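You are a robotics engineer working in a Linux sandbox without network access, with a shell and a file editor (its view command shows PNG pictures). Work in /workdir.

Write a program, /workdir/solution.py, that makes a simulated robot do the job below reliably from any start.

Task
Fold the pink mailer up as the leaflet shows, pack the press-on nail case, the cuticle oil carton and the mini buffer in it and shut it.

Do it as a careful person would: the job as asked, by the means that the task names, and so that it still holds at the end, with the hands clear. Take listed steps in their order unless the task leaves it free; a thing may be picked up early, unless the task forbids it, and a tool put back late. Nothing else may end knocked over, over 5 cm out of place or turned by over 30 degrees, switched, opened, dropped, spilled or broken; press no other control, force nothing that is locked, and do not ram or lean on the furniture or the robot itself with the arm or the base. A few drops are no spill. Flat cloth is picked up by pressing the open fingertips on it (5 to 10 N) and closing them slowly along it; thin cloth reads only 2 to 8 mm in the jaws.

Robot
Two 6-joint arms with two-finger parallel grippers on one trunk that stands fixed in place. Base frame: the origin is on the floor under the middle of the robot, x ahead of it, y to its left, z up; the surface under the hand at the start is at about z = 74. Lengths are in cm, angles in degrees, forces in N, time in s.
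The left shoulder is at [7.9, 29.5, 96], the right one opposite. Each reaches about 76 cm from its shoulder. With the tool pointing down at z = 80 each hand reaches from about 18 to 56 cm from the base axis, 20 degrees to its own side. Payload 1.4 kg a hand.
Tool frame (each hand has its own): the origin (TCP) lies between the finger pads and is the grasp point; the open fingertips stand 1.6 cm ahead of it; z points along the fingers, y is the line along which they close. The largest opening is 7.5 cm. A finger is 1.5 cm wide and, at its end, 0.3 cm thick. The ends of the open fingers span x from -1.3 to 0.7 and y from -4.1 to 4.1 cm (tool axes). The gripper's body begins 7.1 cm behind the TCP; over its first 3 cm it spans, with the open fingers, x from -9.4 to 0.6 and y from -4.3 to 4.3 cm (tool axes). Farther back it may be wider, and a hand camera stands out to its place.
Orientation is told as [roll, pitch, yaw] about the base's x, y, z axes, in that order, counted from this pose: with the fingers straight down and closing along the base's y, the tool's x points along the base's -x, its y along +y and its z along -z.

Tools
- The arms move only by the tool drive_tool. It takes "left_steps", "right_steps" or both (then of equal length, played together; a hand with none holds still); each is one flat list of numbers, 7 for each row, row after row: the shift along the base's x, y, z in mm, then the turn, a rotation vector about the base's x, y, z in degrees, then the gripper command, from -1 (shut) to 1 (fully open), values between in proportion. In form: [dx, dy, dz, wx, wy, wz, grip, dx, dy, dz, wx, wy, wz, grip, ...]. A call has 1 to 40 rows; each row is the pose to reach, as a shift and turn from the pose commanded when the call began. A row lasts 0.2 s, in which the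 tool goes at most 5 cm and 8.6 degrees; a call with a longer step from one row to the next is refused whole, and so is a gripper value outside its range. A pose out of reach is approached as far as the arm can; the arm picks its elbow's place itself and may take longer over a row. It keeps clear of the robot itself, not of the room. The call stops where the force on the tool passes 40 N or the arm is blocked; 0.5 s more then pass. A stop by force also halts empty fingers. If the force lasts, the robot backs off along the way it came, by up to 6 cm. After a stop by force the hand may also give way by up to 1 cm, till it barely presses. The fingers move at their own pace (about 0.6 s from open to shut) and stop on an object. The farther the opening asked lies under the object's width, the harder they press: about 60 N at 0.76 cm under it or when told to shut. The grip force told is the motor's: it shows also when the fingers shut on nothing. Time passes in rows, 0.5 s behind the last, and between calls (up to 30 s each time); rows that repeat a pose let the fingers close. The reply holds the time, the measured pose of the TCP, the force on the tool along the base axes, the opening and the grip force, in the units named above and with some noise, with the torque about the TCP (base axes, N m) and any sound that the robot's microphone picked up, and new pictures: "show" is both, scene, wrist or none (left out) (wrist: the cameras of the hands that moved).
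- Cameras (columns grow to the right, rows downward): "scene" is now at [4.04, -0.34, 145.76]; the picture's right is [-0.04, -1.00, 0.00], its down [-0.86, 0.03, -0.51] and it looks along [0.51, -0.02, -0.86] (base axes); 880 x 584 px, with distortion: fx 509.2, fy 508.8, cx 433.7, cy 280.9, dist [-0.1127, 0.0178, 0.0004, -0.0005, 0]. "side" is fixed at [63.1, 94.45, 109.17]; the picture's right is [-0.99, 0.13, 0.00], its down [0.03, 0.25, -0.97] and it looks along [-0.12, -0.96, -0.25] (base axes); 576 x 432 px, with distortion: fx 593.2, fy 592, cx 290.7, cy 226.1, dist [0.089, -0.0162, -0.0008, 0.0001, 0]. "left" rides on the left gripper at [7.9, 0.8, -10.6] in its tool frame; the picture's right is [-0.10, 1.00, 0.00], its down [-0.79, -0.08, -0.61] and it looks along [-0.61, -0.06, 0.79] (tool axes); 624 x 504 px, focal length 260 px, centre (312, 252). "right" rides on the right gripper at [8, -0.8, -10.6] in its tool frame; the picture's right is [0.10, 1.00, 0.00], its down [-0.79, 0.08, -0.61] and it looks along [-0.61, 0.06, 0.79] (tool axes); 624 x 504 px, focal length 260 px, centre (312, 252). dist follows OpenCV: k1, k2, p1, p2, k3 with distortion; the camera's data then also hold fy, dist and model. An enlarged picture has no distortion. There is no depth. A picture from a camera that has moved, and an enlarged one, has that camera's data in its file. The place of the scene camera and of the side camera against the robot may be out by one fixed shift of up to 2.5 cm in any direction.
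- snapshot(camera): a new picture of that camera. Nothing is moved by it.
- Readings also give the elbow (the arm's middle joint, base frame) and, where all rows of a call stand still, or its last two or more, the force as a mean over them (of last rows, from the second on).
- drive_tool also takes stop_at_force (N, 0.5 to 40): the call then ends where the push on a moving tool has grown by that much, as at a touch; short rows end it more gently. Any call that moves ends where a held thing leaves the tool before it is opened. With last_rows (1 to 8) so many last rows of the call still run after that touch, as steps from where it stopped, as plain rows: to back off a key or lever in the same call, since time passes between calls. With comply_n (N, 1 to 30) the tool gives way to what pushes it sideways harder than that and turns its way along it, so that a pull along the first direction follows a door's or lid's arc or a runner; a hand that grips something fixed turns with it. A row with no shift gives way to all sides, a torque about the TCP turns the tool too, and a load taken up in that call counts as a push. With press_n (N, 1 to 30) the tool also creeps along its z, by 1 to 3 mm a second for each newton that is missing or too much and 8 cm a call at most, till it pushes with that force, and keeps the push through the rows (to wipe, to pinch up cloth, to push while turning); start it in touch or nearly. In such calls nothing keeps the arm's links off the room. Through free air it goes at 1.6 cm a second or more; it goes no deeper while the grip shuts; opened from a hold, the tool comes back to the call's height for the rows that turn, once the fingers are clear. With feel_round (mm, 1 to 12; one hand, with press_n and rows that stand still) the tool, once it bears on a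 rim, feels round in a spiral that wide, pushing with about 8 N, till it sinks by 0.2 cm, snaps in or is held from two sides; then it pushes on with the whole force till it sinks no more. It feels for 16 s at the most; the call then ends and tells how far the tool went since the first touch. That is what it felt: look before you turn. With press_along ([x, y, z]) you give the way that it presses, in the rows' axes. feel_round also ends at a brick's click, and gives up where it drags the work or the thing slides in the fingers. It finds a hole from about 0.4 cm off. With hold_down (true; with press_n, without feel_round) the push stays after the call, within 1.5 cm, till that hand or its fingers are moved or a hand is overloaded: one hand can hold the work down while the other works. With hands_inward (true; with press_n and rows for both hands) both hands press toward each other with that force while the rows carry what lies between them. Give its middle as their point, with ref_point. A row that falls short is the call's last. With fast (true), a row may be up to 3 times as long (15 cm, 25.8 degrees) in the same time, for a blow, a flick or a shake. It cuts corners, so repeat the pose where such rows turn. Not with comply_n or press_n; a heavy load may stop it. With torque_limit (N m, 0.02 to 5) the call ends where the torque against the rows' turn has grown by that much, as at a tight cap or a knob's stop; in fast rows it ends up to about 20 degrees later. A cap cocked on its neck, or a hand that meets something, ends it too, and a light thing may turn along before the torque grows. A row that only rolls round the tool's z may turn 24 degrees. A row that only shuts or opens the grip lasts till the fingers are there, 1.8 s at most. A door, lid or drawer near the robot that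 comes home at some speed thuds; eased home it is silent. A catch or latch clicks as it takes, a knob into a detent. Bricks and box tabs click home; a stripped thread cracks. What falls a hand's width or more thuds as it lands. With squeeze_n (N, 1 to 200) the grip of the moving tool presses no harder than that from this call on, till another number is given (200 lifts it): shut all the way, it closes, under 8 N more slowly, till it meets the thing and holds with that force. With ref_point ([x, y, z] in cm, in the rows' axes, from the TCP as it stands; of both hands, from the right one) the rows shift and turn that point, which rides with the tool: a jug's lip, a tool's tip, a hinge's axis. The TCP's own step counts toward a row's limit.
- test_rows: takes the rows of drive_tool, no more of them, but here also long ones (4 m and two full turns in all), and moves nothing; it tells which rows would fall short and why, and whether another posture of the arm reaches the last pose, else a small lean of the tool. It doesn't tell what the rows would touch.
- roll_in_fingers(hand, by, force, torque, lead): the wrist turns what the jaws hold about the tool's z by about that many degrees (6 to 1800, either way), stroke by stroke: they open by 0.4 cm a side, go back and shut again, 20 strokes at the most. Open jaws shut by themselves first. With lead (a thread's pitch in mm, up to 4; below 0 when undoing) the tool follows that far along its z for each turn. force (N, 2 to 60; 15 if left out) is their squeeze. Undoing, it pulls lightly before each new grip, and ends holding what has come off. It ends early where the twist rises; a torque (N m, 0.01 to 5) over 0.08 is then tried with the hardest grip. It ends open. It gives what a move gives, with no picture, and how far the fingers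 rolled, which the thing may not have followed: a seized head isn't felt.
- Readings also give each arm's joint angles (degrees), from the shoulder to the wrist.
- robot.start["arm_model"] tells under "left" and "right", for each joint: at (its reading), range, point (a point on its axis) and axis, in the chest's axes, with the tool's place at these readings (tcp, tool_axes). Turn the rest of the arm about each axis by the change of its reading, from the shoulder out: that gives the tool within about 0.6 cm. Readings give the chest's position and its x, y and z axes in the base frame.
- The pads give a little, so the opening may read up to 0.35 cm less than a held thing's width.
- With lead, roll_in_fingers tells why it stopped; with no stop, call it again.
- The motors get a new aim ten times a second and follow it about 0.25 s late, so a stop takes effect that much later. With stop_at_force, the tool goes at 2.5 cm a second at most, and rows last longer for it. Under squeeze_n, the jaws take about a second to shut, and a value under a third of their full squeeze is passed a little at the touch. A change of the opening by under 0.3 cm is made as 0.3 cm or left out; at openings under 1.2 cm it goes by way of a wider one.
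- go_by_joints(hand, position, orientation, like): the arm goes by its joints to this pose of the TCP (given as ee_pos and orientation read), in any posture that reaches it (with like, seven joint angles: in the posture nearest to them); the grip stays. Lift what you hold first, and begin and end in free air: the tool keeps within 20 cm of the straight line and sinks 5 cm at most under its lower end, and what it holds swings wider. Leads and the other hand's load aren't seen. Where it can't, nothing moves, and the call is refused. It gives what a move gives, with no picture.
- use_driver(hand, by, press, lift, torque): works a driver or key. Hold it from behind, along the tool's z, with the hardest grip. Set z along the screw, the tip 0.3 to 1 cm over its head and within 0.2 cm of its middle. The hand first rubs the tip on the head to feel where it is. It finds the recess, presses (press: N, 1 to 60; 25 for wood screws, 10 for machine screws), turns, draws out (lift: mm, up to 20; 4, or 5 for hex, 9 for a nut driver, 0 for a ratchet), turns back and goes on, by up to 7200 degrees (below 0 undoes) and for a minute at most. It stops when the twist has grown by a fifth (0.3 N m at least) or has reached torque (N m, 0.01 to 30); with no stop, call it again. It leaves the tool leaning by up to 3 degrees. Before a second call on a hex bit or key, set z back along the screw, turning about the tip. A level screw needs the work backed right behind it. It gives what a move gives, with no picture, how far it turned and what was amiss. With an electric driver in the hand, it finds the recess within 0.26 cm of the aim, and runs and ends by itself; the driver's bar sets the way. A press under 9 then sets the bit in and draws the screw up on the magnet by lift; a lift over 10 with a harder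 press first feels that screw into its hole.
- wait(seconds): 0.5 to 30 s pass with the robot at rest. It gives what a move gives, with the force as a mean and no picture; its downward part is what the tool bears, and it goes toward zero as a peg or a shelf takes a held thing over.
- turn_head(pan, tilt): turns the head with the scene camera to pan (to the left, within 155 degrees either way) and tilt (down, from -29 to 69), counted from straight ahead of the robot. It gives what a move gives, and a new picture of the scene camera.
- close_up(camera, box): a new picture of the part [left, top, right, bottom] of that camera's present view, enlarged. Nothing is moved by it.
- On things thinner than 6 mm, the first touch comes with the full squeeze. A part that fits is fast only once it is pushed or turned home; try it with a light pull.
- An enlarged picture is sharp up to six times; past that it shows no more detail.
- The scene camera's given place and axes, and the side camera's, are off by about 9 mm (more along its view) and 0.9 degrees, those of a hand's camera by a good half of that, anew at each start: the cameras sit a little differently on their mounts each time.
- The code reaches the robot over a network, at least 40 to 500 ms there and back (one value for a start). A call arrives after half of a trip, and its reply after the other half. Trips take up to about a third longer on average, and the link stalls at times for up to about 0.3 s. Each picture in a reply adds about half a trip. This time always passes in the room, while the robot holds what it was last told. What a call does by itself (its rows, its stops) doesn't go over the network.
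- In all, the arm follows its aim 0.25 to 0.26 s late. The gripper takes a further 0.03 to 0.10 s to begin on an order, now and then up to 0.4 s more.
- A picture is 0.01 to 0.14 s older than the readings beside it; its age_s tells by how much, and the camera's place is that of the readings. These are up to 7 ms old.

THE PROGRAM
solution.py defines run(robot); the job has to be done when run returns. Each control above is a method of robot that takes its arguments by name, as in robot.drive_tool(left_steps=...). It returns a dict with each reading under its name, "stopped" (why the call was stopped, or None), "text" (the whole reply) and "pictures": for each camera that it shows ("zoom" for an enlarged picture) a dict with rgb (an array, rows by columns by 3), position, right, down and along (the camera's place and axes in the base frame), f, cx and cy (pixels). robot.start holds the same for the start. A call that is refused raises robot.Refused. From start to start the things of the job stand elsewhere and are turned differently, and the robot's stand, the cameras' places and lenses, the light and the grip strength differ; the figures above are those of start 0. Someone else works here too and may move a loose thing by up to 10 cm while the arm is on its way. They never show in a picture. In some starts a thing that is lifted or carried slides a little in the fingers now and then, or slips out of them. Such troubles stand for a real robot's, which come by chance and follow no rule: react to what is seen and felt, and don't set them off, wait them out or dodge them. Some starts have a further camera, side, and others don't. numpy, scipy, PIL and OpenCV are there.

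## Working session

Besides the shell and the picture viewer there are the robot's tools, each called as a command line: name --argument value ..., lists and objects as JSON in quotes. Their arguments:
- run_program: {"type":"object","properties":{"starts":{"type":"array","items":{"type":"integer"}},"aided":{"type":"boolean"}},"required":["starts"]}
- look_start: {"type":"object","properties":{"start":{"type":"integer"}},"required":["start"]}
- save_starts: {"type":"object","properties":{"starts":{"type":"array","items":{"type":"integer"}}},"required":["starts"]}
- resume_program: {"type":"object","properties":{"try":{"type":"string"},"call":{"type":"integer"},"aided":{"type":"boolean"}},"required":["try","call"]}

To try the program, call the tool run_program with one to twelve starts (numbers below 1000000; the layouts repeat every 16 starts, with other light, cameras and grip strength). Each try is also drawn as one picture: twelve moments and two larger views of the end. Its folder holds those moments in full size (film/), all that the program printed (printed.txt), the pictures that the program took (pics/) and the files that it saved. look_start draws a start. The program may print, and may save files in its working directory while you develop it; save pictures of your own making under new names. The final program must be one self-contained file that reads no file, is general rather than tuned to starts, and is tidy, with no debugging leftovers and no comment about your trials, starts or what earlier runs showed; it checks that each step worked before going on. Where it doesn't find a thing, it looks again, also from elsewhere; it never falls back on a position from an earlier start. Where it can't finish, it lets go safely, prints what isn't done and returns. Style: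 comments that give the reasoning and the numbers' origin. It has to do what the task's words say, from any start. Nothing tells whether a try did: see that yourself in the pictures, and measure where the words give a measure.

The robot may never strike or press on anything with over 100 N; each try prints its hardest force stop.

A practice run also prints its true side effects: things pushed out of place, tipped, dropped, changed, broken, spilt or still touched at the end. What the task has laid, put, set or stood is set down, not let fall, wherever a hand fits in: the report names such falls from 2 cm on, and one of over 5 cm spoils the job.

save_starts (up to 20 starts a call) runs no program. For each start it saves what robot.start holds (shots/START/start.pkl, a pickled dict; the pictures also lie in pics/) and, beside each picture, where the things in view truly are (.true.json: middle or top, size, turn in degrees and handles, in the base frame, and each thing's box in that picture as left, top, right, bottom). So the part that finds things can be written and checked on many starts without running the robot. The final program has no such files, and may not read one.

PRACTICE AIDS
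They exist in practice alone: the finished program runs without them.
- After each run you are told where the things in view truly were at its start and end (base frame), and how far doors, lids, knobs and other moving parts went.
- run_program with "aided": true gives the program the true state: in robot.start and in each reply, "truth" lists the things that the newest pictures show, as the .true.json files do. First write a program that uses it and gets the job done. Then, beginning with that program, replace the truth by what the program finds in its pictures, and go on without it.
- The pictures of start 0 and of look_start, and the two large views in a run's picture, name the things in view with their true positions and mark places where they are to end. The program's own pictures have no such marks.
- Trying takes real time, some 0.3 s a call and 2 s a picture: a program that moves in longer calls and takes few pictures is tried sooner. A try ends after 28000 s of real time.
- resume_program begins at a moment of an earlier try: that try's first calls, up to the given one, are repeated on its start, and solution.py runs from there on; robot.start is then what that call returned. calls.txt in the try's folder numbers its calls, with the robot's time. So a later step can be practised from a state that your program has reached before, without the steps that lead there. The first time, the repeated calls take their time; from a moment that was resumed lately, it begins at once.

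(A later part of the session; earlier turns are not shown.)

```bash
cd /workdir/src; cat e_see.py f_find.py
```

```text
# ---------------------------------------------------------------- seeing the mailer

def edge_samples(pitch=0.7):
    """Points along the blank's cut edges and creases: panel's number, place, direction, and the way that a cut faces."""
    rows = []
    for k, (name, (parent, crease, out, outline)) in enumerate(PANELS.items()):
        for a, b in zip(vec(outline), np.roll(outline, -1, 0)):
            def along(point, way):
                return abs((a - point) @ way) + abs((b - point) @ way) < 0.02
            if not any(child[0] == name and along(*child[1:3]) for child in PANELS.values()):
                n, facing = max(1, round(norm(b - a) / pitch)), unit(b - a)[::-1] * (-1, 1)
                facing *= 0 if parent and along(crease, out) else np.sign((a - np.mean(outline, 0)) @ facing)
                rows += [(k, *(a + (b - a) * (i + .5) / n), *unit(b - a), *facing) for i in range(n)]
    return vec(rows)


def carried_by(name):
    return {name}.union(*[carried_by(child) for child, panel in PANELS.items() if panel[0] == name])


SAMPLES = edge_samples()
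MOVES_WITH = {name: np.isin(SAMPLES[:, 0], [list(PANELS).index(n) for n in carried_by(name)]) for name in PANELS}


def card_depth(mailer, eye, X):
    """Where the rays from the eye through X first meet card, as a share of the way to X (inf: nowhere)."""
    first = np.full(len(X), np.inf)
    for name, (N, offset) in SIDES.items():
        R, t = mailer.frame(name)
        start, rays = (eye - t) @ R, (X - eye) @ R
        k = (np.sign(start[2]) * CARD / 2 - start[2]) / (rays[:, 2] + 1e-9)
        hit = (k > 0) & ((start[:2] + k[:, None] * rays[:, :2]) @ N > offset).all(1)
        first = np.where(hit, np.minimum(first, k), first)
    return first


def colours(rgb, blur=0.9):
    """Pinkness, yellowness and lightness. As logarithms they change by a mere constant with light and colour cast."""
    r, g, b = np.moveaxis(np.log(cv2.GaussianBlur(rgb.astype(np.float32), (0, 0), blur) + 12), -1, 0)
    return r + b - 2 * g, r - b, (r + g + b) / 3


# The model's edges as a camera sees them: number of the sample, place, pixel, normal in the picture (off the card),
# whether it is on the outline, how wide its cut face looks in cm, and its share where several lie on one spot.
Edges = namedtuple('Edges', 'i X px N rim cut share')


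class View:
    """A picture made ready for fitting. turn (about the pivot) and shift put its camera's place right."""

    def __init__(self, picture, pivot=None, balls=()):
        self.given, self.rgb = picture, picture['rgb']
        self.pivot = picture['position'] if pivot is None else pivot
        self.turn, self.shift = np.eye(3), np.zeros(3)
        self.pink, self.yellow, self.light = colours(self.rgb)
        self.red, self.blind = (self.pink + self.yellow) / 2, np.zeros_like(self.pink)
        ring = np.outer(cos(np.arange(0, 360, 30)), picture['right']) + np.outer(sin(np.arange(0, 360, 30)), picture['down'])
        for X, r in balls:
            ray = X - picture['position']
            if ray @ picture['along'] > max(0.45 * norm(ray), r):
                cv2.fillConvexPoly(self.blind, np.int32(project(picture, X + 1.15 * r * ring)), 1)

    @property
    def camera(self):
        return {**self.given, 'position': self.pivot + self.turn @ (self.given['position'] - self.pivot) + self.shift,
                **{k: self.turn @ self.given[k] for k in ('right', 'down', 'along')}}

    def scale(self, X):
        """Pixels to the centimetre."""
        cam = self.camera
        return cam['f'] / np.median((X - cam['position']) @ cam['along'])

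    def edges(self, mailer):
        cam = self.camera
        eye, (X, T, out) = cam['position'], np.zeros((3, len(SAMPLES), 3))
        for k, name in enumerate(PANELS):
            (R, t), i = mailer.frame(name), SAMPLES[:, 0] == k
            X[i] = t + SAMPLES[i, 1:3] @ R[:, :2].T + R[:, 2] * np.sign((eye - t) @ R[:, 2]) * CARD / 2
            T[i], out[i] = SAMPLES[i, 3:5] @ R[:, :2].T, SAMPLES[i, 5:7] @ R[:, :2].T
        px = project(cam, X)
        i = np.flatnonzero((unit(X - eye) @ cam['along'] > 0.45) & (px > 4).all(1) & (px + 5 < self.pink.shape[::-1]).all(1))
        X, T, px, cut = X[i], T[i], px[i], CARD * dot(out[i], unit(eye - X[i])).clip(0)
        side = unit(np.cross(X - eye, T))
        here, one, other = card_depth(mailer, eye, np.r_[X, X + side * .45, X - side * .45]).reshape(3, -1)
        seen = (here > 1 - 0.35 / norm(X - eye)) & (np.isfinite(np.minimum(one, other)) | (cut > 0.2))
        side *= np.where(np.isinf(one) == np.isinf(other), np.sign(dot(side, out[i]) + 1e-9), np.where(np.isinf(one), 1, -1))[:, None]
        N = unit((project(cam, X + T * .1) - px)[:, ::-1] * (-1, 1))
        N *= np.sign(dot(project(cam, X + side * .1) - px, N))[:, None]
        rays = unit(X - eye)[seen]
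        crowd = np.maximum(1 - np.sqrt(np.abs(2 - 2 * rays @ rays.T)) * norm(X - eye)[seen] / 0.5, 0).sum(0)
        return Edges(*(a[seen] for a in (i, X, px, N, np.isinf(one) != np.isinf(other), cut)), 1 / crowd)

    def evidence(self, edges, reach):
        """How much like each edge the picture looks (0 to 1; nan: hidden) up to reach cm beside it, and the pixels to a step."""
        scale, (px, N, cut) = self.scale(edges.X), (a[:, None] for a in (edges.px, edges.N, edges.cut))
        step = max(0.6, 0.06 * scale)
        n, k = int(reach * scale / step) + 1, round(max(0.27 * scale, 3) / step)
        offsets = np.arange(-n - k, n + k + 1)[:, None] * step

        def profile(image, by=0.0, slides=(-.7, 0, .7), border=cv2.BORDER_REPLICATE):
            lines = [px + N * (offsets + by) + N[..., ::-1] * (-s * k * step, s * k * step) for s in slides]
            return np.mean([cv2.remap(image, np.float32(m), None, cv2.INTER_LINEAR, borderMode=border, borderValue=1) for m in lines], 0)

        def change(values, by):
            return values[:, k - by:len(offsets) - k - by] - values[:, k + by:len(offsets) - k + by]

        def likeness(strength):
            return strength.clip(0) ** 2 / (1 + strength ** 2)
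        pink, light, red = profile(self.pink), profile(self.light), profile(self.red, cut[..., None] * scale / 2)
        # The outline is where the pink ends; an edge in front of other card is a step or a dark line in the lightness.
        furrow = (light[:, :-2 * k] + light[:, 2 * k:]) / 2 - light[:, k:-k]
        line = np.maximum(np.abs(change(light, 1)) / .16, furrow / .08) * (np.abs(change(pink, k)) < .25)
        border = np.where(edges.rim[:, None], likeness(change(pink, k // 2) / .09), 0.6 * likeness(line))
        # A cut face is white and black, and so less red than card or wood on either side.
        band, trust = likeness((np.minimum(red[:, :-2 * k], red[:, 2 * k:]) - red[:, k:-k]) / np.where(edges.rim[:, None], .03, .05)), np.clip(cut * scale - 1, 0, 1)
        both = border + trust * np.where(edges.rim[:, None], .3, .8) * (band - border)
        return np.where(profile(self.blind, 0, (0,), cv2.BORDER_CONSTANT)[:, k:-k] < .01, both, np.nan), step


def best_offsets(J, likeness, share, prior, wide, rng):
    """The changes z (in units of their spread) that bring the edges, which move by J z, onto what looks like them."""
    n, rows, z = likeness.shape[1] // 2, np.arange(len(J)), np.zeros(J.shape[1])
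    cover = np.eye(len(z))
    for blur in (6, 5, 4, 3, 2.5, 2) if wide else ():
        soft = cv2.GaussianBlur(cv2.dilate(np.float32(likeness), np.ones((1, int(blur) * 2 - 1))), (31, 1), blur / 1.5)
        soft, Z = np.pad(soft, ((0, 0), (1, 1)), constant_values=.1), rng.multivariate_normal(z, cover, 1500)
        score = soft[rows, np.clip(np.rint(Z @ J.T) + n + 1, 0, 2 * n + 2).astype(int)] @ share - 1.5 * dot(Z + prior, Z + prior)
        best = Z[np.argsort(-score)[:60]]
        z, cover = best.mean(0), np.cov(best.T) * 1.3 + 1e-4 * np.eye(len(z))
    offsets = np.arange(-n, n + 1)
    for width in np.geomspace(min(6, n / 2.5), 1.5, 8):
        near = np.exp(-.5 * ((offsets - (J @ z)[:, None]) / width) ** 2)
        pull = near * likeness ** 2
        aim = pull @ offsets / (pull.sum(1) + 1e-9)
        weight = share * pull.sum(1) / (pull.sum(1) + 0.05 * near.sum(1) + 1e-9) / (4 * max(width, 2) ** 2)
        H = J.T @ (J * weight[:, None]) + np.eye(len(z))
        z = np.linalg.solve(H, J.T @ (weight * aim) - prior)
    return z


def fit(view, mailer, turn=0, shift=0, place=0, yaw=0, reach=2.5, **creases):
    """Fit the camera, the base and the creases to a picture; the arguments tell how unsure each is.

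    Gives the mailer, and the share of its outline that was found.
    """
    spread = vec([turn] * 3 + [shift] * 3 + [place] * 2 + [yaw] + list(creases.values())) + 1e-3
    total, rng = 0 * spread, np.random.default_rng(0)
    for search in (reach, 1.0, 0.4):
        i, X, px, N, rim, _, share = edges = view.edges(mailer)
        if len(i) < 12:
            return mailer, 0.0
        cam, (likeness, step) = view.camera, view.evidence(edges, search)
        G = np.stack([dot(project(cam, X + e * .05) - px, N) / .05 for e in np.eye(3)], 1) / step

        def about(point):
            return np.radians(np.cross(X - point, G))
        J = [-about(view.pivot + view.shift), -G, G[:, :2], about(mailer.centre)[:, 2:]]
        for name in creases:
            point, out, up = mailer.crease(name)
            J.append((about(point) @ np.cross(out, up) * MOVES_WITH[name][i])[:, None])
        J = np.hstack(J) * spread
        z = best_offsets(J, np.nan_to_num(likeness, nan=.1), share, total / spread, search > 1.5, rng)
        d = z * spread
        total += d
        view.turn, view.shift = spin(d[:3]) @ view.turn, view.shift + d[3:6]
        mailer = mailer.moved(mailer.centre[:2] + d[6:8], mailer.yaw + d[8])
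        mailer = mailer.but(**{name: mailer.angle[name] + a for name, a in zip(creases, d[9:])})
    n = likeness.shape[1] // 2
    found = likeness[np.arange(len(i)), np.clip(np.rint(J @ z) + n, 0, 2 * n).astype(int)][rim]
    return mailer, share[rim] @ (found > .4) / max(share[rim] @ np.isfinite(found), 10)


def agreement(view, mailer, within=0.15):
    """Each edge sample that the picture bears out, within so many cm, counts for the model; each other one against it."""
    edges = view.edges(mailer)
    if not len(edges.i):
        return 0.0
    return np.nansum(edges.share * (view.evidence(edges, within)[0].max(1) - np.where(edges.rim | (edges.cut > 0.15), .4, .2)))


def scan(views, mailer, **creases):
    """Try one or two creases at all angles that they may have, for a bend that failed leaves them far from the expected ones."""
    def angles(name):
        low, high = {'lid': (-90, 92), 'win': (-15, 125), 'tuc': (-15, 125), 'fea': (-45, 115), 'bea': (-45, 115)}.get(name[:3], (0, 96))
        return np.unique(np.clip(mailer.angle[name] + np.arange(-4 * creases[name], 4 * creases[name] + 1, 4 * len(creases)), low, high))

    def merit(state):
        return (sum(agreement(view, state, 0.15 * len(creases) ** 2) for view in views)
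                - sum(abs(state.angle[name] - mailer.angle[name]) / spread for name, spread in creases.items()))
    # The two creases of a side wall's narrow top bend alike.
    return max((mailer.but(**{twin: a for name, a in zip(creases, choice) for twin in (name, name.replace('inner', 'top'))})
                for choice in product(*map(angles, creases))), key=merit)


def doubts(mailer, spread, **creases):
    """How unsure the creases are: some by name, and all that are neither flat nor held square, for these shift in handling."""
    return {**{name: spread for name, angle in mailer.angle.items() if angle % 90 and not name.startswith('top')}, **creases}


def refine(views, mailer, **creases):
    """Scan the creases: first those in doubt that hang on each other together, then each by itself."""
    for pair in (('back', 'lid'), ('lid', 'tuck'), ('outerL', 'innerL'), ('outerR', 'innerR')):
        if all(name in creases for name in pair):
            mailer = scan(views, mailer, **{name: creases[name] for name in pair})
            mailer = fit(views[-1], mailer, reach=1, **dict.fromkeys(pair, 5))[0]
    for name, spread in doubts(mailer, 6, **creases).items():
        if name in creases or name not in ('back', 'lid'):
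            mailer = scan(views, mailer, **{name: spread})
    return mailer


def mount_error(picture, p, R, opening):
    """The shift of a hand's camera (tool axes) that puts the open fingertips where it shows them; None if unclear."""
    tips, found = p + vec([(0.6, s * (opening / 2 + .15), TIP) for s in (-1, 1)]) @ R.T, []
    red = cv2.GaussianBlur(picture['rgb'][..., 0].astype(np.float32), (0, 0), 0.7)
    for x, y in np.int32(project(picture, tips)):
        window = red[y - 30:y + 45, x - 30:x + 30]
        ground, finger = np.median(window[:8]), np.percentile(window, 5)
        dark = cv2.morphologyEx(np.uint8(window < .55 * finger + .45 * ground), cv2.MORPH_OPEN, np.ones((3, 3)))
        n, labels = cv2.connectedComponents(dark)
        rows, columns = np.nonzero(labels == 1 + np.argmax(np.bincount(labels[-1], minlength=n + 1)[1:]))
        if ground < 1.7 * finger + 10 or len(rows) < 100 or rows.min() < 3 or (rows <= rows.min() + 3).sum() > 45:
            return None
        found.append((x - 30 + columns[rows <= rows.min() + 2].mean(), y - 30.5 + rows.min()))
    best = least_squares(lambda d: (project({**picture, 'position': picture['position'] + R @ d}, tips) - found).ravel(), np.zeros(3))
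    return best.x if np.abs(best.fun).max() < 2.5 and norm(best.x) < 2 else None


# ---------------------------------------------------------------- finding things on the table

class Map:
    """A level square seen from above; rows run along x and columns along y."""

    def __init__(self, middle, half, cell):
        self.middle, self.cell, self.n = middle, cell, int(half / cell)

    def points(self):
        k = np.arange(-self.n, self.n + 1) * self.cell
        return self.middle + np.stack(np.broadcast_arrays(k[:, None], k, 0), -1)

    def of(self, view, image):
        """What an image holds at each cell; 0 where that is out of sight."""
        P, cam = self.points(), view.camera
        px = np.where((unit(P - cam['position']) @ cam['along'])[..., None] > 0.5, project(cam, P), -9)
        return cv2.remap(np.float32(image * (1 - view.blind)), np.float32(px), None, cv2.INTER_LINEAR)

    def cells(self, P):
        return ((P - self.middle) / self.cell + self.n)[..., :2]

    def read(self, image, P):
        return image[tuple(np.moveaxis(np.clip(np.rint(self.cells(P)), 0, 2 * self.n).astype(int), -1, 0))]

    def shadow(self, view, shapes):
        """The cells that convex shapes hide from a camera."""
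        eye, mask = view.camera['position'], np.zeros((2 * self.n + 1,) * 2, np.uint8)
        for P in shapes:
            cells = self.cells(eye + (P - eye) * (self.middle[2] - eye[2]) / (P[:, 2:] - eye[2]))
            cv2.fillConvexPoly(mask, cv2.convexHull(np.int32(16 * cells[:, ::-1])), 1, shift=4)
        return mask


def disc(radius):
    return cv2.getStructuringElement(cv2.MORPH_ELLIPSE, (2 * radius + 1,) * 2)


def match(view, votes, thing, radius, yaws, cell):
    """Slide and turn a thing until its shapes cover votes of 1 with votes of -1 around. Gives it and a score up to 1."""
    middle = np.r_[thing.centre[:2], np.median(np.concatenate(thing.shapes())[:, 2])]
    size = 1.3 * norm(np.concatenate(thing.shapes()) - middle).max() + 6 * cell
    small, large, best = Map(middle, size, cell), Map(middle, size + radius, cell), (-np.inf, thing)
    ground = large.of(view, np.clip(votes, -1, 1))
    if thing.name == CASE:
        # Glare on its glossy lid pales the colours, so they count by how far they stand out from those around.
        ground -= cv2.GaussianBlur(ground, (0, 0), 0.7 / cell)
        ground /= np.sqrt(cv2.GaussianBlur(ground ** 2, (0, 0), 0.7 / cell)) + 0.01
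    for yaw in yaws:
        inside = small.shadow(view, thing.moved(thing.centre, yaw).shapes())
        ring = cv2.dilate(inside, disc(3)) - inside
        kernel = cv2.GaussianBlur(np.float32(inside / max(inside.sum(), 1) - ring / max(ring.sum(), 1)) / 2, (0, 0), 0.7)
        _, score, _, at = cv2.minMaxLoc(cv2.matchTemplate(ground, kernel, cv2.TM_CCORR))
        if score > best[0]:
            best = score, thing.moved(middle[:2] + (vec(at[::-1]) - large.n + small.n) * cell, yaw)
    return best[::-1]


def wood_colour(view):
    """Pinkness and yellowness of the table, the most yellow large thing before the robot. Other colours count from these."""
    pink, yellow, seen = (Map(vec(52, 0, TABLE), 33, 1).of(view, image) for image in (view.pink, view.yellow, 1))
    order = np.argsort((2 * pink - yellow)[seen > .99])
    return [np.median(image[seen > .99][order[len(order) // 20:len(order) // 3]]) for image in (pink, yellow)]


TRAY, CASE, CARTON, BUFFER = 'order tray', 'press-on nail case', 'cuticle oil carton', 'mini buffer'
SIZES = {TRAY: vec(16, 21, 1.2), CASE: vec(8.5, 5.2, 1.6), CARTON: vec(11, 1.8, 1.7), BUFFER: vec(7.5, 2.4, 1.6)}
TRAY_FLOOR = 0.4
# The case is as white as the tray, so it is found by the red and yellow nails on its label: middle and half width of each.
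NAILS = [(a, b, width) for a, width in ((-3.25, .54), (0, .47), (3.25, .35)) for b in (1.42, -0.64)]


def votes_for(name, pink, yellow):
    """Above 0 where the colour, counted from the table's, is a thing's. Each limit lies half way to the nearest other colour."""
    if name == TRAY:
        return np.minimum(np.maximum(2 * pink - yellow - .2, -pink - .1), 2 * (.17 - pink)) / .1
    if name == CARTON:
        return np.minimum(-pink - .11, .45 - yellow) / .06
    if name == BUFFER:
        return np.minimum(pink - .2, -yellow - .29) / .07
    return np.minimum(pink - .14, .6 - pink) / .04


class Thing:
    """The tray or one of the goods; centre is the middle of its underside."""

    def __init__(self, name, centre, yaw):
        self.name, self.size, self.centre, self.yaw, self.R = name, SIZES[name], centre, yaw, rot(UP, yaw)

    def moved(self, centre, yaw):
        return Thing(self.name, np.r_[centre, self.centre[len(centre):]], yaw)

    def at(self, shares):
        return self.centre + (vec(shares) * self.size) @ self.R.T

    def corners(self):
        return self.at(list(product((-.5, .5), (-.5, .5), (0, 1))))

    def shapes(self):
        if self.name != CASE:
            return [self.corners()]
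        k = np.arange(0, 360, 30)
        return [self.at(np.stack([a + width * cos(k), b + 0.88 * sin(k), self.size[2] + 0 * k], 1) / self.size) for a, b, width in NAILS]

    def underside(self):
        return self.at(list(product(np.linspace(-.5, .5, 7), np.linspace(-.5, .5, 7 if self.name == TRAY else 2), (0,))))

    def gap(self, X):
        return box_gap((X - self.centre) @ self.R, self.size * (-.5, -.5, -9), self.size * (.5, .5, 1))


def find(view, wood, thing, radius, turn=180):
    """Search for the mailer or a thing near where it is believed to be: first roughly, then closely."""
    votes = view.red / 2 if thing.name == CASE else votes_for(thing.name, view.pink - wood[0], view.yellow - wood[1])
    cell = 0.25 if thing.name in (CASE, CARTON, BUFFER) else 0.8
    thing, _ = match(view, votes, thing, radius, thing.yaw + np.arange(-turn, turn, 6), cell)
    return match(view, votes, thing, 1 + radius / 5, thing.yaw + np.arange(-6, 7), 0.4 * cell)


class Table:
    """The table's edge and its free part. One picture tells no height, so all behind that part counts as 30 cm tall."""

    def __init__(self, view, wood, mailer, tray):
        self.map = Map(vec(55, -5, TABLE), 65, 0.5)
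        pink, yellow, light = (self.map.of(view, cv2.GaussianBlur(image, (0, 0), 1.2)) for image in (view.pink, view.yellow, view.light))
        seen, grey = self.map.of(view, 1) > .99, 2 * (pink - wood[0]) - (yellow - wood[1])
        # Glare and shade change the wood's colour gradually; the floor and all that stands on the table begin with a step.
        step = sum(k * cv2.morphologyEx(image, cv2.MORPH_GRADIENT, disc(1)) for k, image in ((1.5, yellow), (1, light)))
        even = seen & (step < 0.075 + 1.5 * np.median(step[seen & (grey < .06)]))
        n, patches = cv2.connectedComponents(cv2.erode(np.uint8(even), disc(2)))
        wooden = cv2.dilate(np.uint8(np.isin(patches, [k for k in range(1, n) if np.percentile(grey[patches == k], 25) < 0.15])), disc(3))
        work = cv2.dilate(self.map.shadow(view, mailer.shapes() + tray.shapes()), disc(1))
        # An edge of the table is a line that has nearly all the wood on one side and runs along it for 18 cm.
        border, cells = self.outline(wooden | work)[:, 0, ::-1], np.moveaxis(np.indices(seen.shape), 0, -1)
        in_sight = cv2.erode(np.uint8(seen & (work == 0)), disc(4))[tuple(border.T)]
        self.inside = np.full(seen.shape, 30.0)
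        for normal in arm_plane(np.arange(0, 360, 0.5))[0][:, :2]:
            offset = np.percentile(border @ normal, 98)
            if in_sight[abs(offset - border @ normal) < 1.5].sum() * self.map.cell > 18:
                self.inside = np.minimum(self.inside, (offset + 1 - cells @ normal) * self.map.cell)
        glare = seen & (grey < np.where(light > np.percentile(light[wooden > 0], 15), 0.32, 0.1)) & (self.inside > 0)
        free = cv2.fillPoly(0 * work, [self.outline(wooden | work | glare)], 1)
        behind = cv2.morphologyEx((np.maximum.accumulate(free) - free) * seen, cv2.MORPH_OPEN, disc(8))
        self.free = self.map.cell * np.subtract(*(cv2.distanceTransform(m, cv2.DIST_L2, 5).clip(0, 999) for m in (1 - behind, behind)))

    @staticmethod
    def outline(mask):
        mask = cv2.morphologyEx(cv2.morphologyEx(mask, cv2.MORPH_CLOSE, disc(3)), cv2.MORPH_OPEN, disc(3))
        return max(cv2.findContours(mask, cv2.RETR_EXTERNAL, cv2.CHAIN_APPROX_NONE)[0], key=cv2.contourArea)

    def gap(self, X):
        """Beyond the edge a finger would find nothing to stand on, so that is out of bounds too."""
        height = X[..., 2] - TABLE
        return np.minimum(np.maximum(self.map.read(self.free, X), height - 30), np.maximum(self.map.read(self.inside, X), 3 * height - 2))
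```

```bash
cd /workdir/src; cat i_bench.py k_pack.py
```

```text
# ---------------------------------------------------------------- keeping track

GAZES = ((-3, 60), (-25, 62), (22, 58), (-3, 45))  # pan and tilt; the first shows all that the hands can reach


class Eyes:
    """The head's camera tells where things are. A hand's camera tells where that hand is among them."""

    def __init__(self, robot):
        self.rig, self.space = Rig(robot), Space()
        self.hands = self.rig.hands
        self.mailer = self.wood = self.gaze = self.head = None
        self.head_turn, self.head_shift = np.eye(3), np.zeros(3)
        self.woods = {name: wood_colour(View(robot.start['pictures'][name])) for name in HANDS}

    def balls(self, name, pad=0.0):
        hand = self.hands[name]
        X, r, _ = body(name, *hand.pose, hand.opening)
        return X, r + pad

    def head_view(self, around=None, gaze=None):
        """The whole scene in a direction, or a close-up around some points."""
        if around is None:
            picture = self.rig.picture('scene') if gaze == self.gaze else self.rig.call('turn_head', pan=gaze[0], tilt=gaze[1])['pictures']['scene']
        else:
            px, size = project(self.head, around), self.head['rgb'].shape[1::-1]
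            box = *np.clip(px.min(0) - 30, 0, np.subtract(size, 60)), *np.clip(px.max(0) + 30, 60, size)
            picture = self.rig.call('close_up', camera='scene', box=[int(a) for a in box])['pictures']['zoom']
        view = View(picture, None, [ball for name in HANDS for ball in zip(*self.balls(name, 1.0))])
        view.turn, view.shift = self.head_turn, self.head_shift
        plate = [(CHEST[1][0] + 0.3, y, CHEST[1][2]) for y in range(-45, 46, 5)] + [(0, y, CHEST[1][2]) for y in (45, -45)]
        cv2.fillPoly(view.blind, [np.int32(project(view.camera, vec(plate)))], 1)
        if around is None:
            self.gaze, self.head = gaze, view.camera
        return view

    def hand_view(self, name):
        hand, picture = self.hands[name], self.rig.picture(name)
        p, R = hand.raw
        if hand.opening > 6 and len(hand.mounts) < 7:
            hand.mounts += [d for d in [mount_error(picture, p, R, hand.opening)] if d is not None]
        place = picture['position'] + R @ np.median(hand.mounts or [np.zeros(3)], 0)
        picture = {**picture, 'position': hand.pose[0] + hand.turn @ (place - p),
                   **{k: hand.turn @ picture[k] for k in ('right', 'down', 'along')}}
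        own = list(zip(*self.balls(name, 0.45)))[:len(BALLS) - 4]
        own += [(hand.pose[0] + hand.pose[1] @ point + UP, 1.8) for point in self.space.loads.get(name, ())]
        view = View(picture, hand.pose[0], own + list(zip(*self.balls(OTHER[name], 1.3))))
        # Many pictures show little but the mailer, so a camera keeps the most wooden colour that it has seen.
        self.woods[name] = min(self.woods[name], wood_colour(view), key=lambda wood: 2 * wood[0] - wood[1])
        return view

    def search(self, thing, view=None):
        """Find a thing near its last place or anywhere, turning the head if need be. Gives it and the view."""
        for gaze in GAZES:
            view = view or self.head_view(gaze=gaze)
            self.wood = self.wood or wood_colour(view)
            for radius, turn in ((13, 36), (42, 180)):
                found, score = find(view, self.wood, thing, radius, turn)
                if score > (0.36 if thing.name == CASE else 0.45) + 0.2 * (turn < 180):
                    return found, view
            view = None
        raise Failed(f'the {thing.name} is not to be seen')

    def take_stock(self, **creases):
        """Find mailer, tray and table afresh. The head's camera is put where, on average, it agrees with the hands."""
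        fixes = np.vstack([hand.fixes for hand in self.hands.values()])
        offset = fixes.sum(0) / max(len(fixes), 1) * (1, 1, 0, 0, 0, 0)
        self.head_shift = self.head_shift - offset[:3]
        for hand in self.hands.values():
            hand.fixes, hand.shift = hand.fixes - offset, hand.shift - offset[:3]
        mailer, view = self.search(self.mailer or Mailer((45, -5), 0))
        if self.mailer is None:
            # The flat blank's size and shape tell the camera's height and tilt.
            mailer = fit(view, mailer, turn=0.6, shift=1.5, place=9, yaw=9)[0]
            self.head_turn, self.head_shift = view.turn, view.shift
        else:
            close = self.head_view(mailer.rims())
            mailer = refine([close], fit(close, mailer, place=1, yaw=3, **doubts(mailer, 5, **creases))[0], **creases)
            mailer = fit(close, mailer, place=0.3, yaw=1, reach=1, **doubts(mailer, 3))[0]
        self.mailer, tray = mailer.settled(), self.search(self.space.things.get(TRAY) or Thing(TRAY, vec(55, 5, TABLE), 0), view)[0]
        self.space.things[TRAY], self.space.table = tray, self.space.table or Table(view, self.wood, mailer, tray)
        self.space.table.map.middle -= offset[:3]

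    def register(self, name, view, **creases):
        """Fit a hand's view to the mailer. If that takes more than a hand is ever off, the mailer has been moved."""
        def guesses():
            yield np.eye(3), ZERO, 1
            seen = find(view, self.woods[name], self.mailer, 6, 12)[0]
            turn = rot(UP, self.mailer.yaw - seen.yaw)
            yield turn, self.mailer.centre - view.pivot - turn @ (seen.centre - view.pivot), 1
            for shift in (ZERO, *1.5 * arm_plane(np.arange(0, 360, 90))[0]):
                yield np.eye(3), shift, 1.4
        fits, hand = [], self.hands[name]
        for view.turn, view.shift, doubt in guesses():
            mailer, found = fit(view, self.mailer, turn=2.5 * doubt, shift=0.7 * doubt, reach=2.5 * doubt, **doubts(self.mailer, 2.5, **creases))
            fits.append((agreement(view, mailer), found, mailer, view.turn, view.shift))
            view.turn, view.shift = np.eye(3), ZERO
            if found > (0.8 if len(hand.fixes) else 0.9):
                break
        _, found, mailer, view.turn, view.shift = max(fits, key=lambda result: result[0])
        if found < 0.5 or norm(hand.shift + view.shift) > (3.5 if len(hand.fixes) > 4 else 5.5):
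            raise Failed(f'the {name} hand does not see the mailer where it was')
        return mailer

    def look(self, name, **creases):
        """Put a hand's pose right by what its camera shows of the mailer, and the creases that it is to work on."""
        view = self.hand_view(name)
        self.mailer = self.register(name, view, **creases).settled()
        self.hands[name].put_right(view.shift, view.turn)

    def measure(self, name, **creases):
        """See with two cameras what has become of the creases that a hand has worked on."""
        head, view = self.head_view(self.mailer.rims()), self.hand_view(name)
        mailer, found = fit(head, self.mailer, place=0.7, yaw=2.5, **creases)
        if found > 0.6:
            self.mailer = self.mailer.moved(mailer.centre, mailer.yaw)
        mailer = refine([head, view], self.register(name, view, **creases), **creases)
        self.mailer = fit(view, mailer, turn=1, shift=0.3, reach=1, **doubts(mailer, 2.5))[0].settled()
        self.hands[name].put_right(view.shift, view.turn)


class Bench(Eyes):
    """Both hands at the mailer: getting about, holding it, and sliding it to where they can work on it."""

    held = None

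    def travel(self, name, p, R, jaws=None):
        """Go to a pose through free air. With no jaws given, the grip stays as it is."""
        hand = self.hands[name]
        if norm(p - hand.aim[0]) > 15 or norm(rotvec(R @ hand.aim[1].T)) > 45:
            hand.expect(R)
        self.space.skew[name], slim = hand.turn, None if jaws is None else min(jaws, hand.jaws)
        for _ in range(2):
            poses, room = self.space.route(name, hand.aim, (p, R), hand.opening if slim is None else slim, self.mailer, self.balls(OTHER[name]))
            if room > -0.3:
                self.rig.move(name, [Step(*pose, slim) for pose in poses] + [Step(jaws=jaws)], stride=3.5)
                hand.check_aim()
                return
            if not self.held or self.held.hand == name:
                self.park(OTHER[name])
        raise Failed(f'the {name} hand found no free way')

    def park(self, name):
        hand = self.hands[name]
        if norm(hand.aim[0] - PARKED[name][0]) > 6:
            if self.mailer:
                poses, _ = self.space.route(name, hand.aim, PARKED[name], hand.jaws, self.mailer, self.balls(OTHER[name]))
            else:
                poses = zip(*fk(name, np.linspace(hand.joints, ik(name, *PARKED[name])[0], 12)))
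            self.rig.move(name, [Step(*pose) for pose in poses] + [Step(jaws=WIDE)], stride=3.5, squeeze_n=200)
            hand.check_aim()

    def survey(self, **creases):
        self.let_go()
        for name in sorted(HANDS, key=lambda name: -self.hands[name].pose[0][2]):
            self.park(name)
        self.take_stock(**creases)

    def approach(self, plan):
        """Bring a hand to the first step of a plan. Its jaws stay open until its camera's mount is known."""
        step = plan.steps(self.mailer)[0]
        self.travel(plan.hand, step.p, step.R, WIDE if len(self.hands[plan.hand].mounts) < 3 else step.jaws)

    def touch_down(self, name, over, pressing):
        """Meet a surface at 2 cm a second, for a faster touch is a blow, and then press."""
        self.rig.move(name, [over])
        self.rig.move(name, [pressing._replace(push=-6 * UP)], stride=0.4)
        self.rig.move(name, [pressing], stride=0.8)

    def feel(self, name, level, most):
        """A fingertip that presses on something tells its own height better than the camera does."""
        hand = self.hands[name]
        p, R = hand.pose
        error = level - (p + fingertip(R, hand.opening, -UP) - corner_drop(R))[2]
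        hand.shift = hand.shift + np.clip(error, -most, most) * UP
        return error

    def grip(self, plan, name):
        """Close on a panel. Gives the rest of the plan's steps for the spot and the turn at which the jaws did close."""
        rig, hand, steps = self.rig, self.hands[plan.hand], plan.steps(self.mailer)
        rig.move(hand.name, steps[:2], stride=1.5)
        rig.settle(hand.name, steps[1])
        rig.go(hand.name, jaws=0)
        (p, R), (Q, t) = hand.pose, steps[2].mailer.frame(name)
        if norm(p - steps[1].p) > 2:
            raise Failed('the jaws did not get over the card')
        return list(plan.way.steps(self.mailer, Q.T @ R, ((p + TIP * R[:, 2] - t) @ Q)[:2]))[2:]

    def hold(self, plan, look=True):
        self.approach(plan)
        if not plan.way.pinched:
            if look:
                self.look(plan.hand)
            steps = plan.steps(self.mailer)
            self.touch_down(plan.hand, *steps[1:3])
            self.rig.move(plan.hand, steps[3:], stride=1.5)
        else:
            self.look(plan.hand, **{plan.way.pinched: 4})
            steps = self.grip(plan, plan.way.pinched)
            self.rig.move(plan.hand, steps[1:], stride=1.0)
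        self.held, self.mailer = plan, steps[-1].mailer

    def lean_back(self, angle):
        """The hand that holds a back ear turns the back wall to an angle."""
        hand, by = self.hands[self.held.hand], angle - self.mailer.angle['back']
        (p, R), Q, pivot = hand.aim, rot(self.mailer.u, by), self.mailer.crease('back')[0]
        self.rig.go(hand.name, pivot + Q @ (p - pivot), Q @ R, push=hand.push, stride=1)
        self.mailer = self.mailer.but(back=angle)

    def let_go(self):
        if self.held:
            if self.held.way in AT_EAR.values() and not self.mailer.stands('L'):
                self.lean_back(64)  # where it would spring to
            name, pinched, self.held = self.held.hand, self.held.way.pinched, None
            p, R = self.hands[name].pose
            if pinched:
                self.rig.move(name, [Step(p, R), Step(jaws=3)], rest=3)
                self.rig.go(name, p - 6 * R[:, 2])
            else:
                self.rig.move(name, [Step(p + 0.5 * UP, R), Step(p + 4 * UP)])

    def back_off(self):
        """Whatever the hands were about: ease the push, open the jaws, and draw the fingers out along their length."""
        holder, self.held, self.space.loads = self.held and self.held.hand, None, {}
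        for name in sorted(HANDS, key=lambda name: name == holder):
            hand = self.hands[name]
            if self.mailer and hand.pose[0][2] < TABLE + 26:
                # Bent card springs back and takes the soft hand along, so the aim follows it twice.
                for step in (lambda p, R: Step(), Step, Step, lambda p, R: Step(jaws=max(hand.opening + 1, 3), push=hand.push),
                             lambda p, R: Step(p - 7 * R[:, 2]), lambda p, R: Step(p + 3 * UP)):
                    with suppress(Failed):
                        self.rig.move(name, [step(*hand.pose)], stride=1.2, rest=2)

    def plan(self, ways, holds):
        plan = choose(self.space, self.mailer, ways, holds, self.held)
        if not plan or plan.room < 0:
            raise Failed('the hands have no room')
        return plan

    def prepare(self, ways, holds):
        """Choose how to do a piece of work, hold the mailer for it, and bring the working hand over its start."""
        plan = self.plan(ways, holds)
        old, new = self.held, plan.hold
        if not (old and new and (old.way, old.i, old.hand) == (new.way, new.i, new.hand)):
            self.let_go()
            self.park(plan.hand if new else OTHER[plan.hand])
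            if new:
                self.hold(new)
        self.approach(plan)
        return plan

    def stand(self, home, works, inertia=0.5):
        """Slide the mailer to a place near home where the hands have room for these works, unless it is at one."""
        for inertia in (inertia, 1.2):
            goal = best_stand(self.space, self.mailer, home, works, inertia)[1]
            for near in (0.8, 2, 3):
                if apart(goal.pose, self.mailer.pose) > near:
                    plan = plan_slide(self.space, self.mailer, goal)
                    self.let_go()
                    self.park(OTHER[plan.hand])
                    self.hold(plan)
                    self.survey()
            if goal is self.mailer:
                return


# ---------------------------------------------------------------- packing

GOODS = (CASE, CARTON, BUFFER)
# Place and turn in the mailer, or their mirror image. They leave room for the fingers, the tuck flap and the wings.
PLACES = {CASE: (-2.8, 1.5, 0), CARTON: (-2, -3.1, 0), BUFFER: (5.4, 0.8, 90)}
SOFT_GRIP = 6


class Packer(Folder):
    """Moving the goods from the tray into the mailer."""

    tray_home = None

    def find_goods(self):
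        """Survey the table, and find each of the goods closely."""
        self.survey()
        view = self.head_view(gaze=self.gaze)
        for name in GOODS:
            thing, view = self.search(Thing(name, self.space.things[TRAY].centre + TRAY_FLOOR * UP, 0), view)
            self.space.things[name] = find(self.head_view(thing.centre + 10 * vec(list(product((-1, 1), (-1, 1), (0,))))), self.wood, thing, 2)[0]

    def is_packed(self, name):
        if name not in self.space.things:
            return False
        u, v, _ = self.mailer.local(self.space.things[name].corners()).T
        return np.abs(u).max() < 9.2 and -5.3 < v.min() and v.max() < 6.6

    def look_at(self, name, thing, radius):
        """Put a hand's pose right by where its camera shows a thing."""
        hand, view = self.hands[name], self.hand_view(name)
        seen, score = find(view, self.woods[name], thing, radius, 12)
        if score > 0.2:
            turn = rot(UP, np.clip(thing.yaw - seen.yaw, -8, 8))
            hand.shift, hand.turn = hand.shift + thing.centre - view.pivot - turn @ (seen.centre - view.pivot), turn @ hand.turn
        return score > 0.2

    def drag_tray(self, goal):
        """Fingertips pull the tray by its floor, as nearly from ahead of its middle as they can, so that it keeps its turn."""
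        tray = self.space.things[TRAY]
        spots, heading = vec(list(product((-5, -2.5, 0, 2.5, 5), np.arange(-8, 8.1, 4 / 3)))), (unit(goal - tray.centre) @ tray.R)[:2]
        spots = spots[np.argsort(np.abs(spots @ (-heading[1], heading[0])) - 0.3 * spots @ heading)[:22]]
        plan = self.prepare([press_on(spots, 10, [tray.moved(p, tray.yaw) for p in np.linspace(tray.centre, goal, 3)], tray)], [])
        if not self.look_at(plan.hand, tray, 3):
            raise Failed('the tray is not where it was')
        steps = plan.steps(self.mailer)
        self.touch_down(plan.hand, *steps[1:3])
        self.rig.move(plan.hand, steps[3:], stride=1.2)
        self.held = plan
        self.find_goods()

    def can_pick(self, thing):
        plan = choose(self.space, self.mailer, [pick_and_put(thing)], [])
        return plan and plan.room > 0.8

    def fetch_tray(self, name):
        """Draw the tray no farther than brings one of the goods well within reach."""
        things, table = self.space.things, self.space.table
        tray, thing = things[TRAY], things[name]
        self.tray_home = tray.centre if self.tray_home is None else self.tray_home

        def cost(shift):
            X = np.concatenate([tray.underside() + k * shift for k in (0.5, 1)])
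            room = min(table.map.read(table.free, X).min(), table.map.read(table.inside, X).min() + 1, *[self.mailer.gap(panel, X + UP).min() - 5 for panel in PANELS])
            reach = min(norm((thing.centre + shift - foot)[:2]) for foot in FOOT.values())
            return norm(shift) + 4 * max(reach - 49, 0) + 20 * max(1 - room, 0)
        shift = min(vec(list(product(range(-30, 11, 2), range(-20, 21, 2), (0,)))), key=cost)
        if norm(shift) < 2:
            raise Failed(f'no hand gets at the {name}')
        self.drag_tray(tray.centre + shift)

    def goals_for(self, name):
        u, v, yaw = PLACES[name]
        sides = [np.sign(self.mailer.local(self.space.things[CASE].centre)[0] * PLACES[CASE][0])] if name != CASE else (1, -1)
        return [(side * u, v, yaw + half) for side in sides for half in (0, 180)]

    def pick(self, plan, thing):
        rig, hand, steps = self.rig, self.hands[plan.hand], plan.steps(self.mailer)
        if not self.look_at(hand.name, thing, 3):
            raise Failed(f'the {thing.name} is not where it was')
        rig.move(hand.name, steps[1:2], stride=1.5)
        self.look_at(hand.name, thing, 1.2)
        rig.move(hand.name, steps[1:2])
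        rig.settle(hand.name, steps[1])
        rig.move(hand.name, [steps[2]._replace(push=-4 * UP)], stride=0.4)
        if self.feel(hand.name, thing.centre[2], 1.0) < -1.3:
            raise Failed(f'a finger came down on the {thing.name}')
        rig.go(hand.name, steps[3].p)
        rig.go(hand.name, jaws=0, squeeze_n=SOFT_GRIP, rest=4)
        if np.abs(hand.opening - thing.size[1:]).min() > 0.7:
            raise Failed(f'the jaws missed the {thing.name}')
        p, R = hand.pose
        self.space.things.pop(thing.name, None)
        self.space.loads[hand.name] = (thing.underside() - p) @ R
        rig.go(hand.name, p + 2.8 * UP, stride=0.8)

    def put(self, plan, thing):
        rig, hand, steps = self.rig, self.hands[plan.hand], plan.steps(self.mailer)
        # It stays low until it is beside the mailer, so that it would not fall far.
        beside = self.mailer.at(19 * np.sign(self.mailer.local(hand.pose[0])[0]), -1, steps[5].p[2] - TABLE)
        if self.space.room(hand.name, beside[None], steps[4].R[None], hand.opening, self.mailer)[0] > 1:
            self.travel(hand.name, beside, steps[4].R)
        self.travel(hand.name, steps[4].p, steps[4].R)
        self.look(hand.name)
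        rig.go(hand.name, steps[4].p, steps[4].R)
        self.set_down(hand.name, steps[6])

    def set_down(self, name, step):
        """Lower what a hand holds until it bears on what is under it, and only then let go."""
        rig, hand, over = self.rig, self.hands[name], Step(step.p + 3 * UP, step.R)
        rig.move(name, [over], stride=0.8)
        rig.settle(name, over, within=0.15)
        rig.go(name, hand.aim[0] - 3 * UP, push=-2.5 * UP, stride=0.4)
        p, R = hand.pose
        if p[2] > step.p[2] + 2.3:
            raise Failed('what the hand holds has caught on something')
        rig.go(name, jaws=hand.opening + 1.0, push=-1.5 * UP, rest=2)
        self.space.loads = {}
        rig.go(name, p + 8 * UP, stride=1)

    def pack(self, name):
        if name not in self.space.things:
            self.find_goods()
        if self.is_packed(name):
            return
        if not self.can_pick(self.space.things[name]) and self.space.things[TRAY].gap(self.space.things[name].centre) < 0:
            self.fetch_tray(name)
        thing = self.space.things[name]
        way = pick_and_put(thing, self.goals_for(name))
        self.stand(FOR_PACKING, [({}, [way], [])])
        plan = self.prepare([way], [])
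        self.pick(plan, thing)
        try:
            self.put(plan, thing)
        except Failed:
            if self.space.loads and self.hands[plan.hand].opening > 1:
                step = plan.steps(self.mailer)[3]
                self.travel(plan.hand, step.p + 3 * UP, step.R)
                self.set_down(plan.hand, step)
            raise
        self.find_goods()
```

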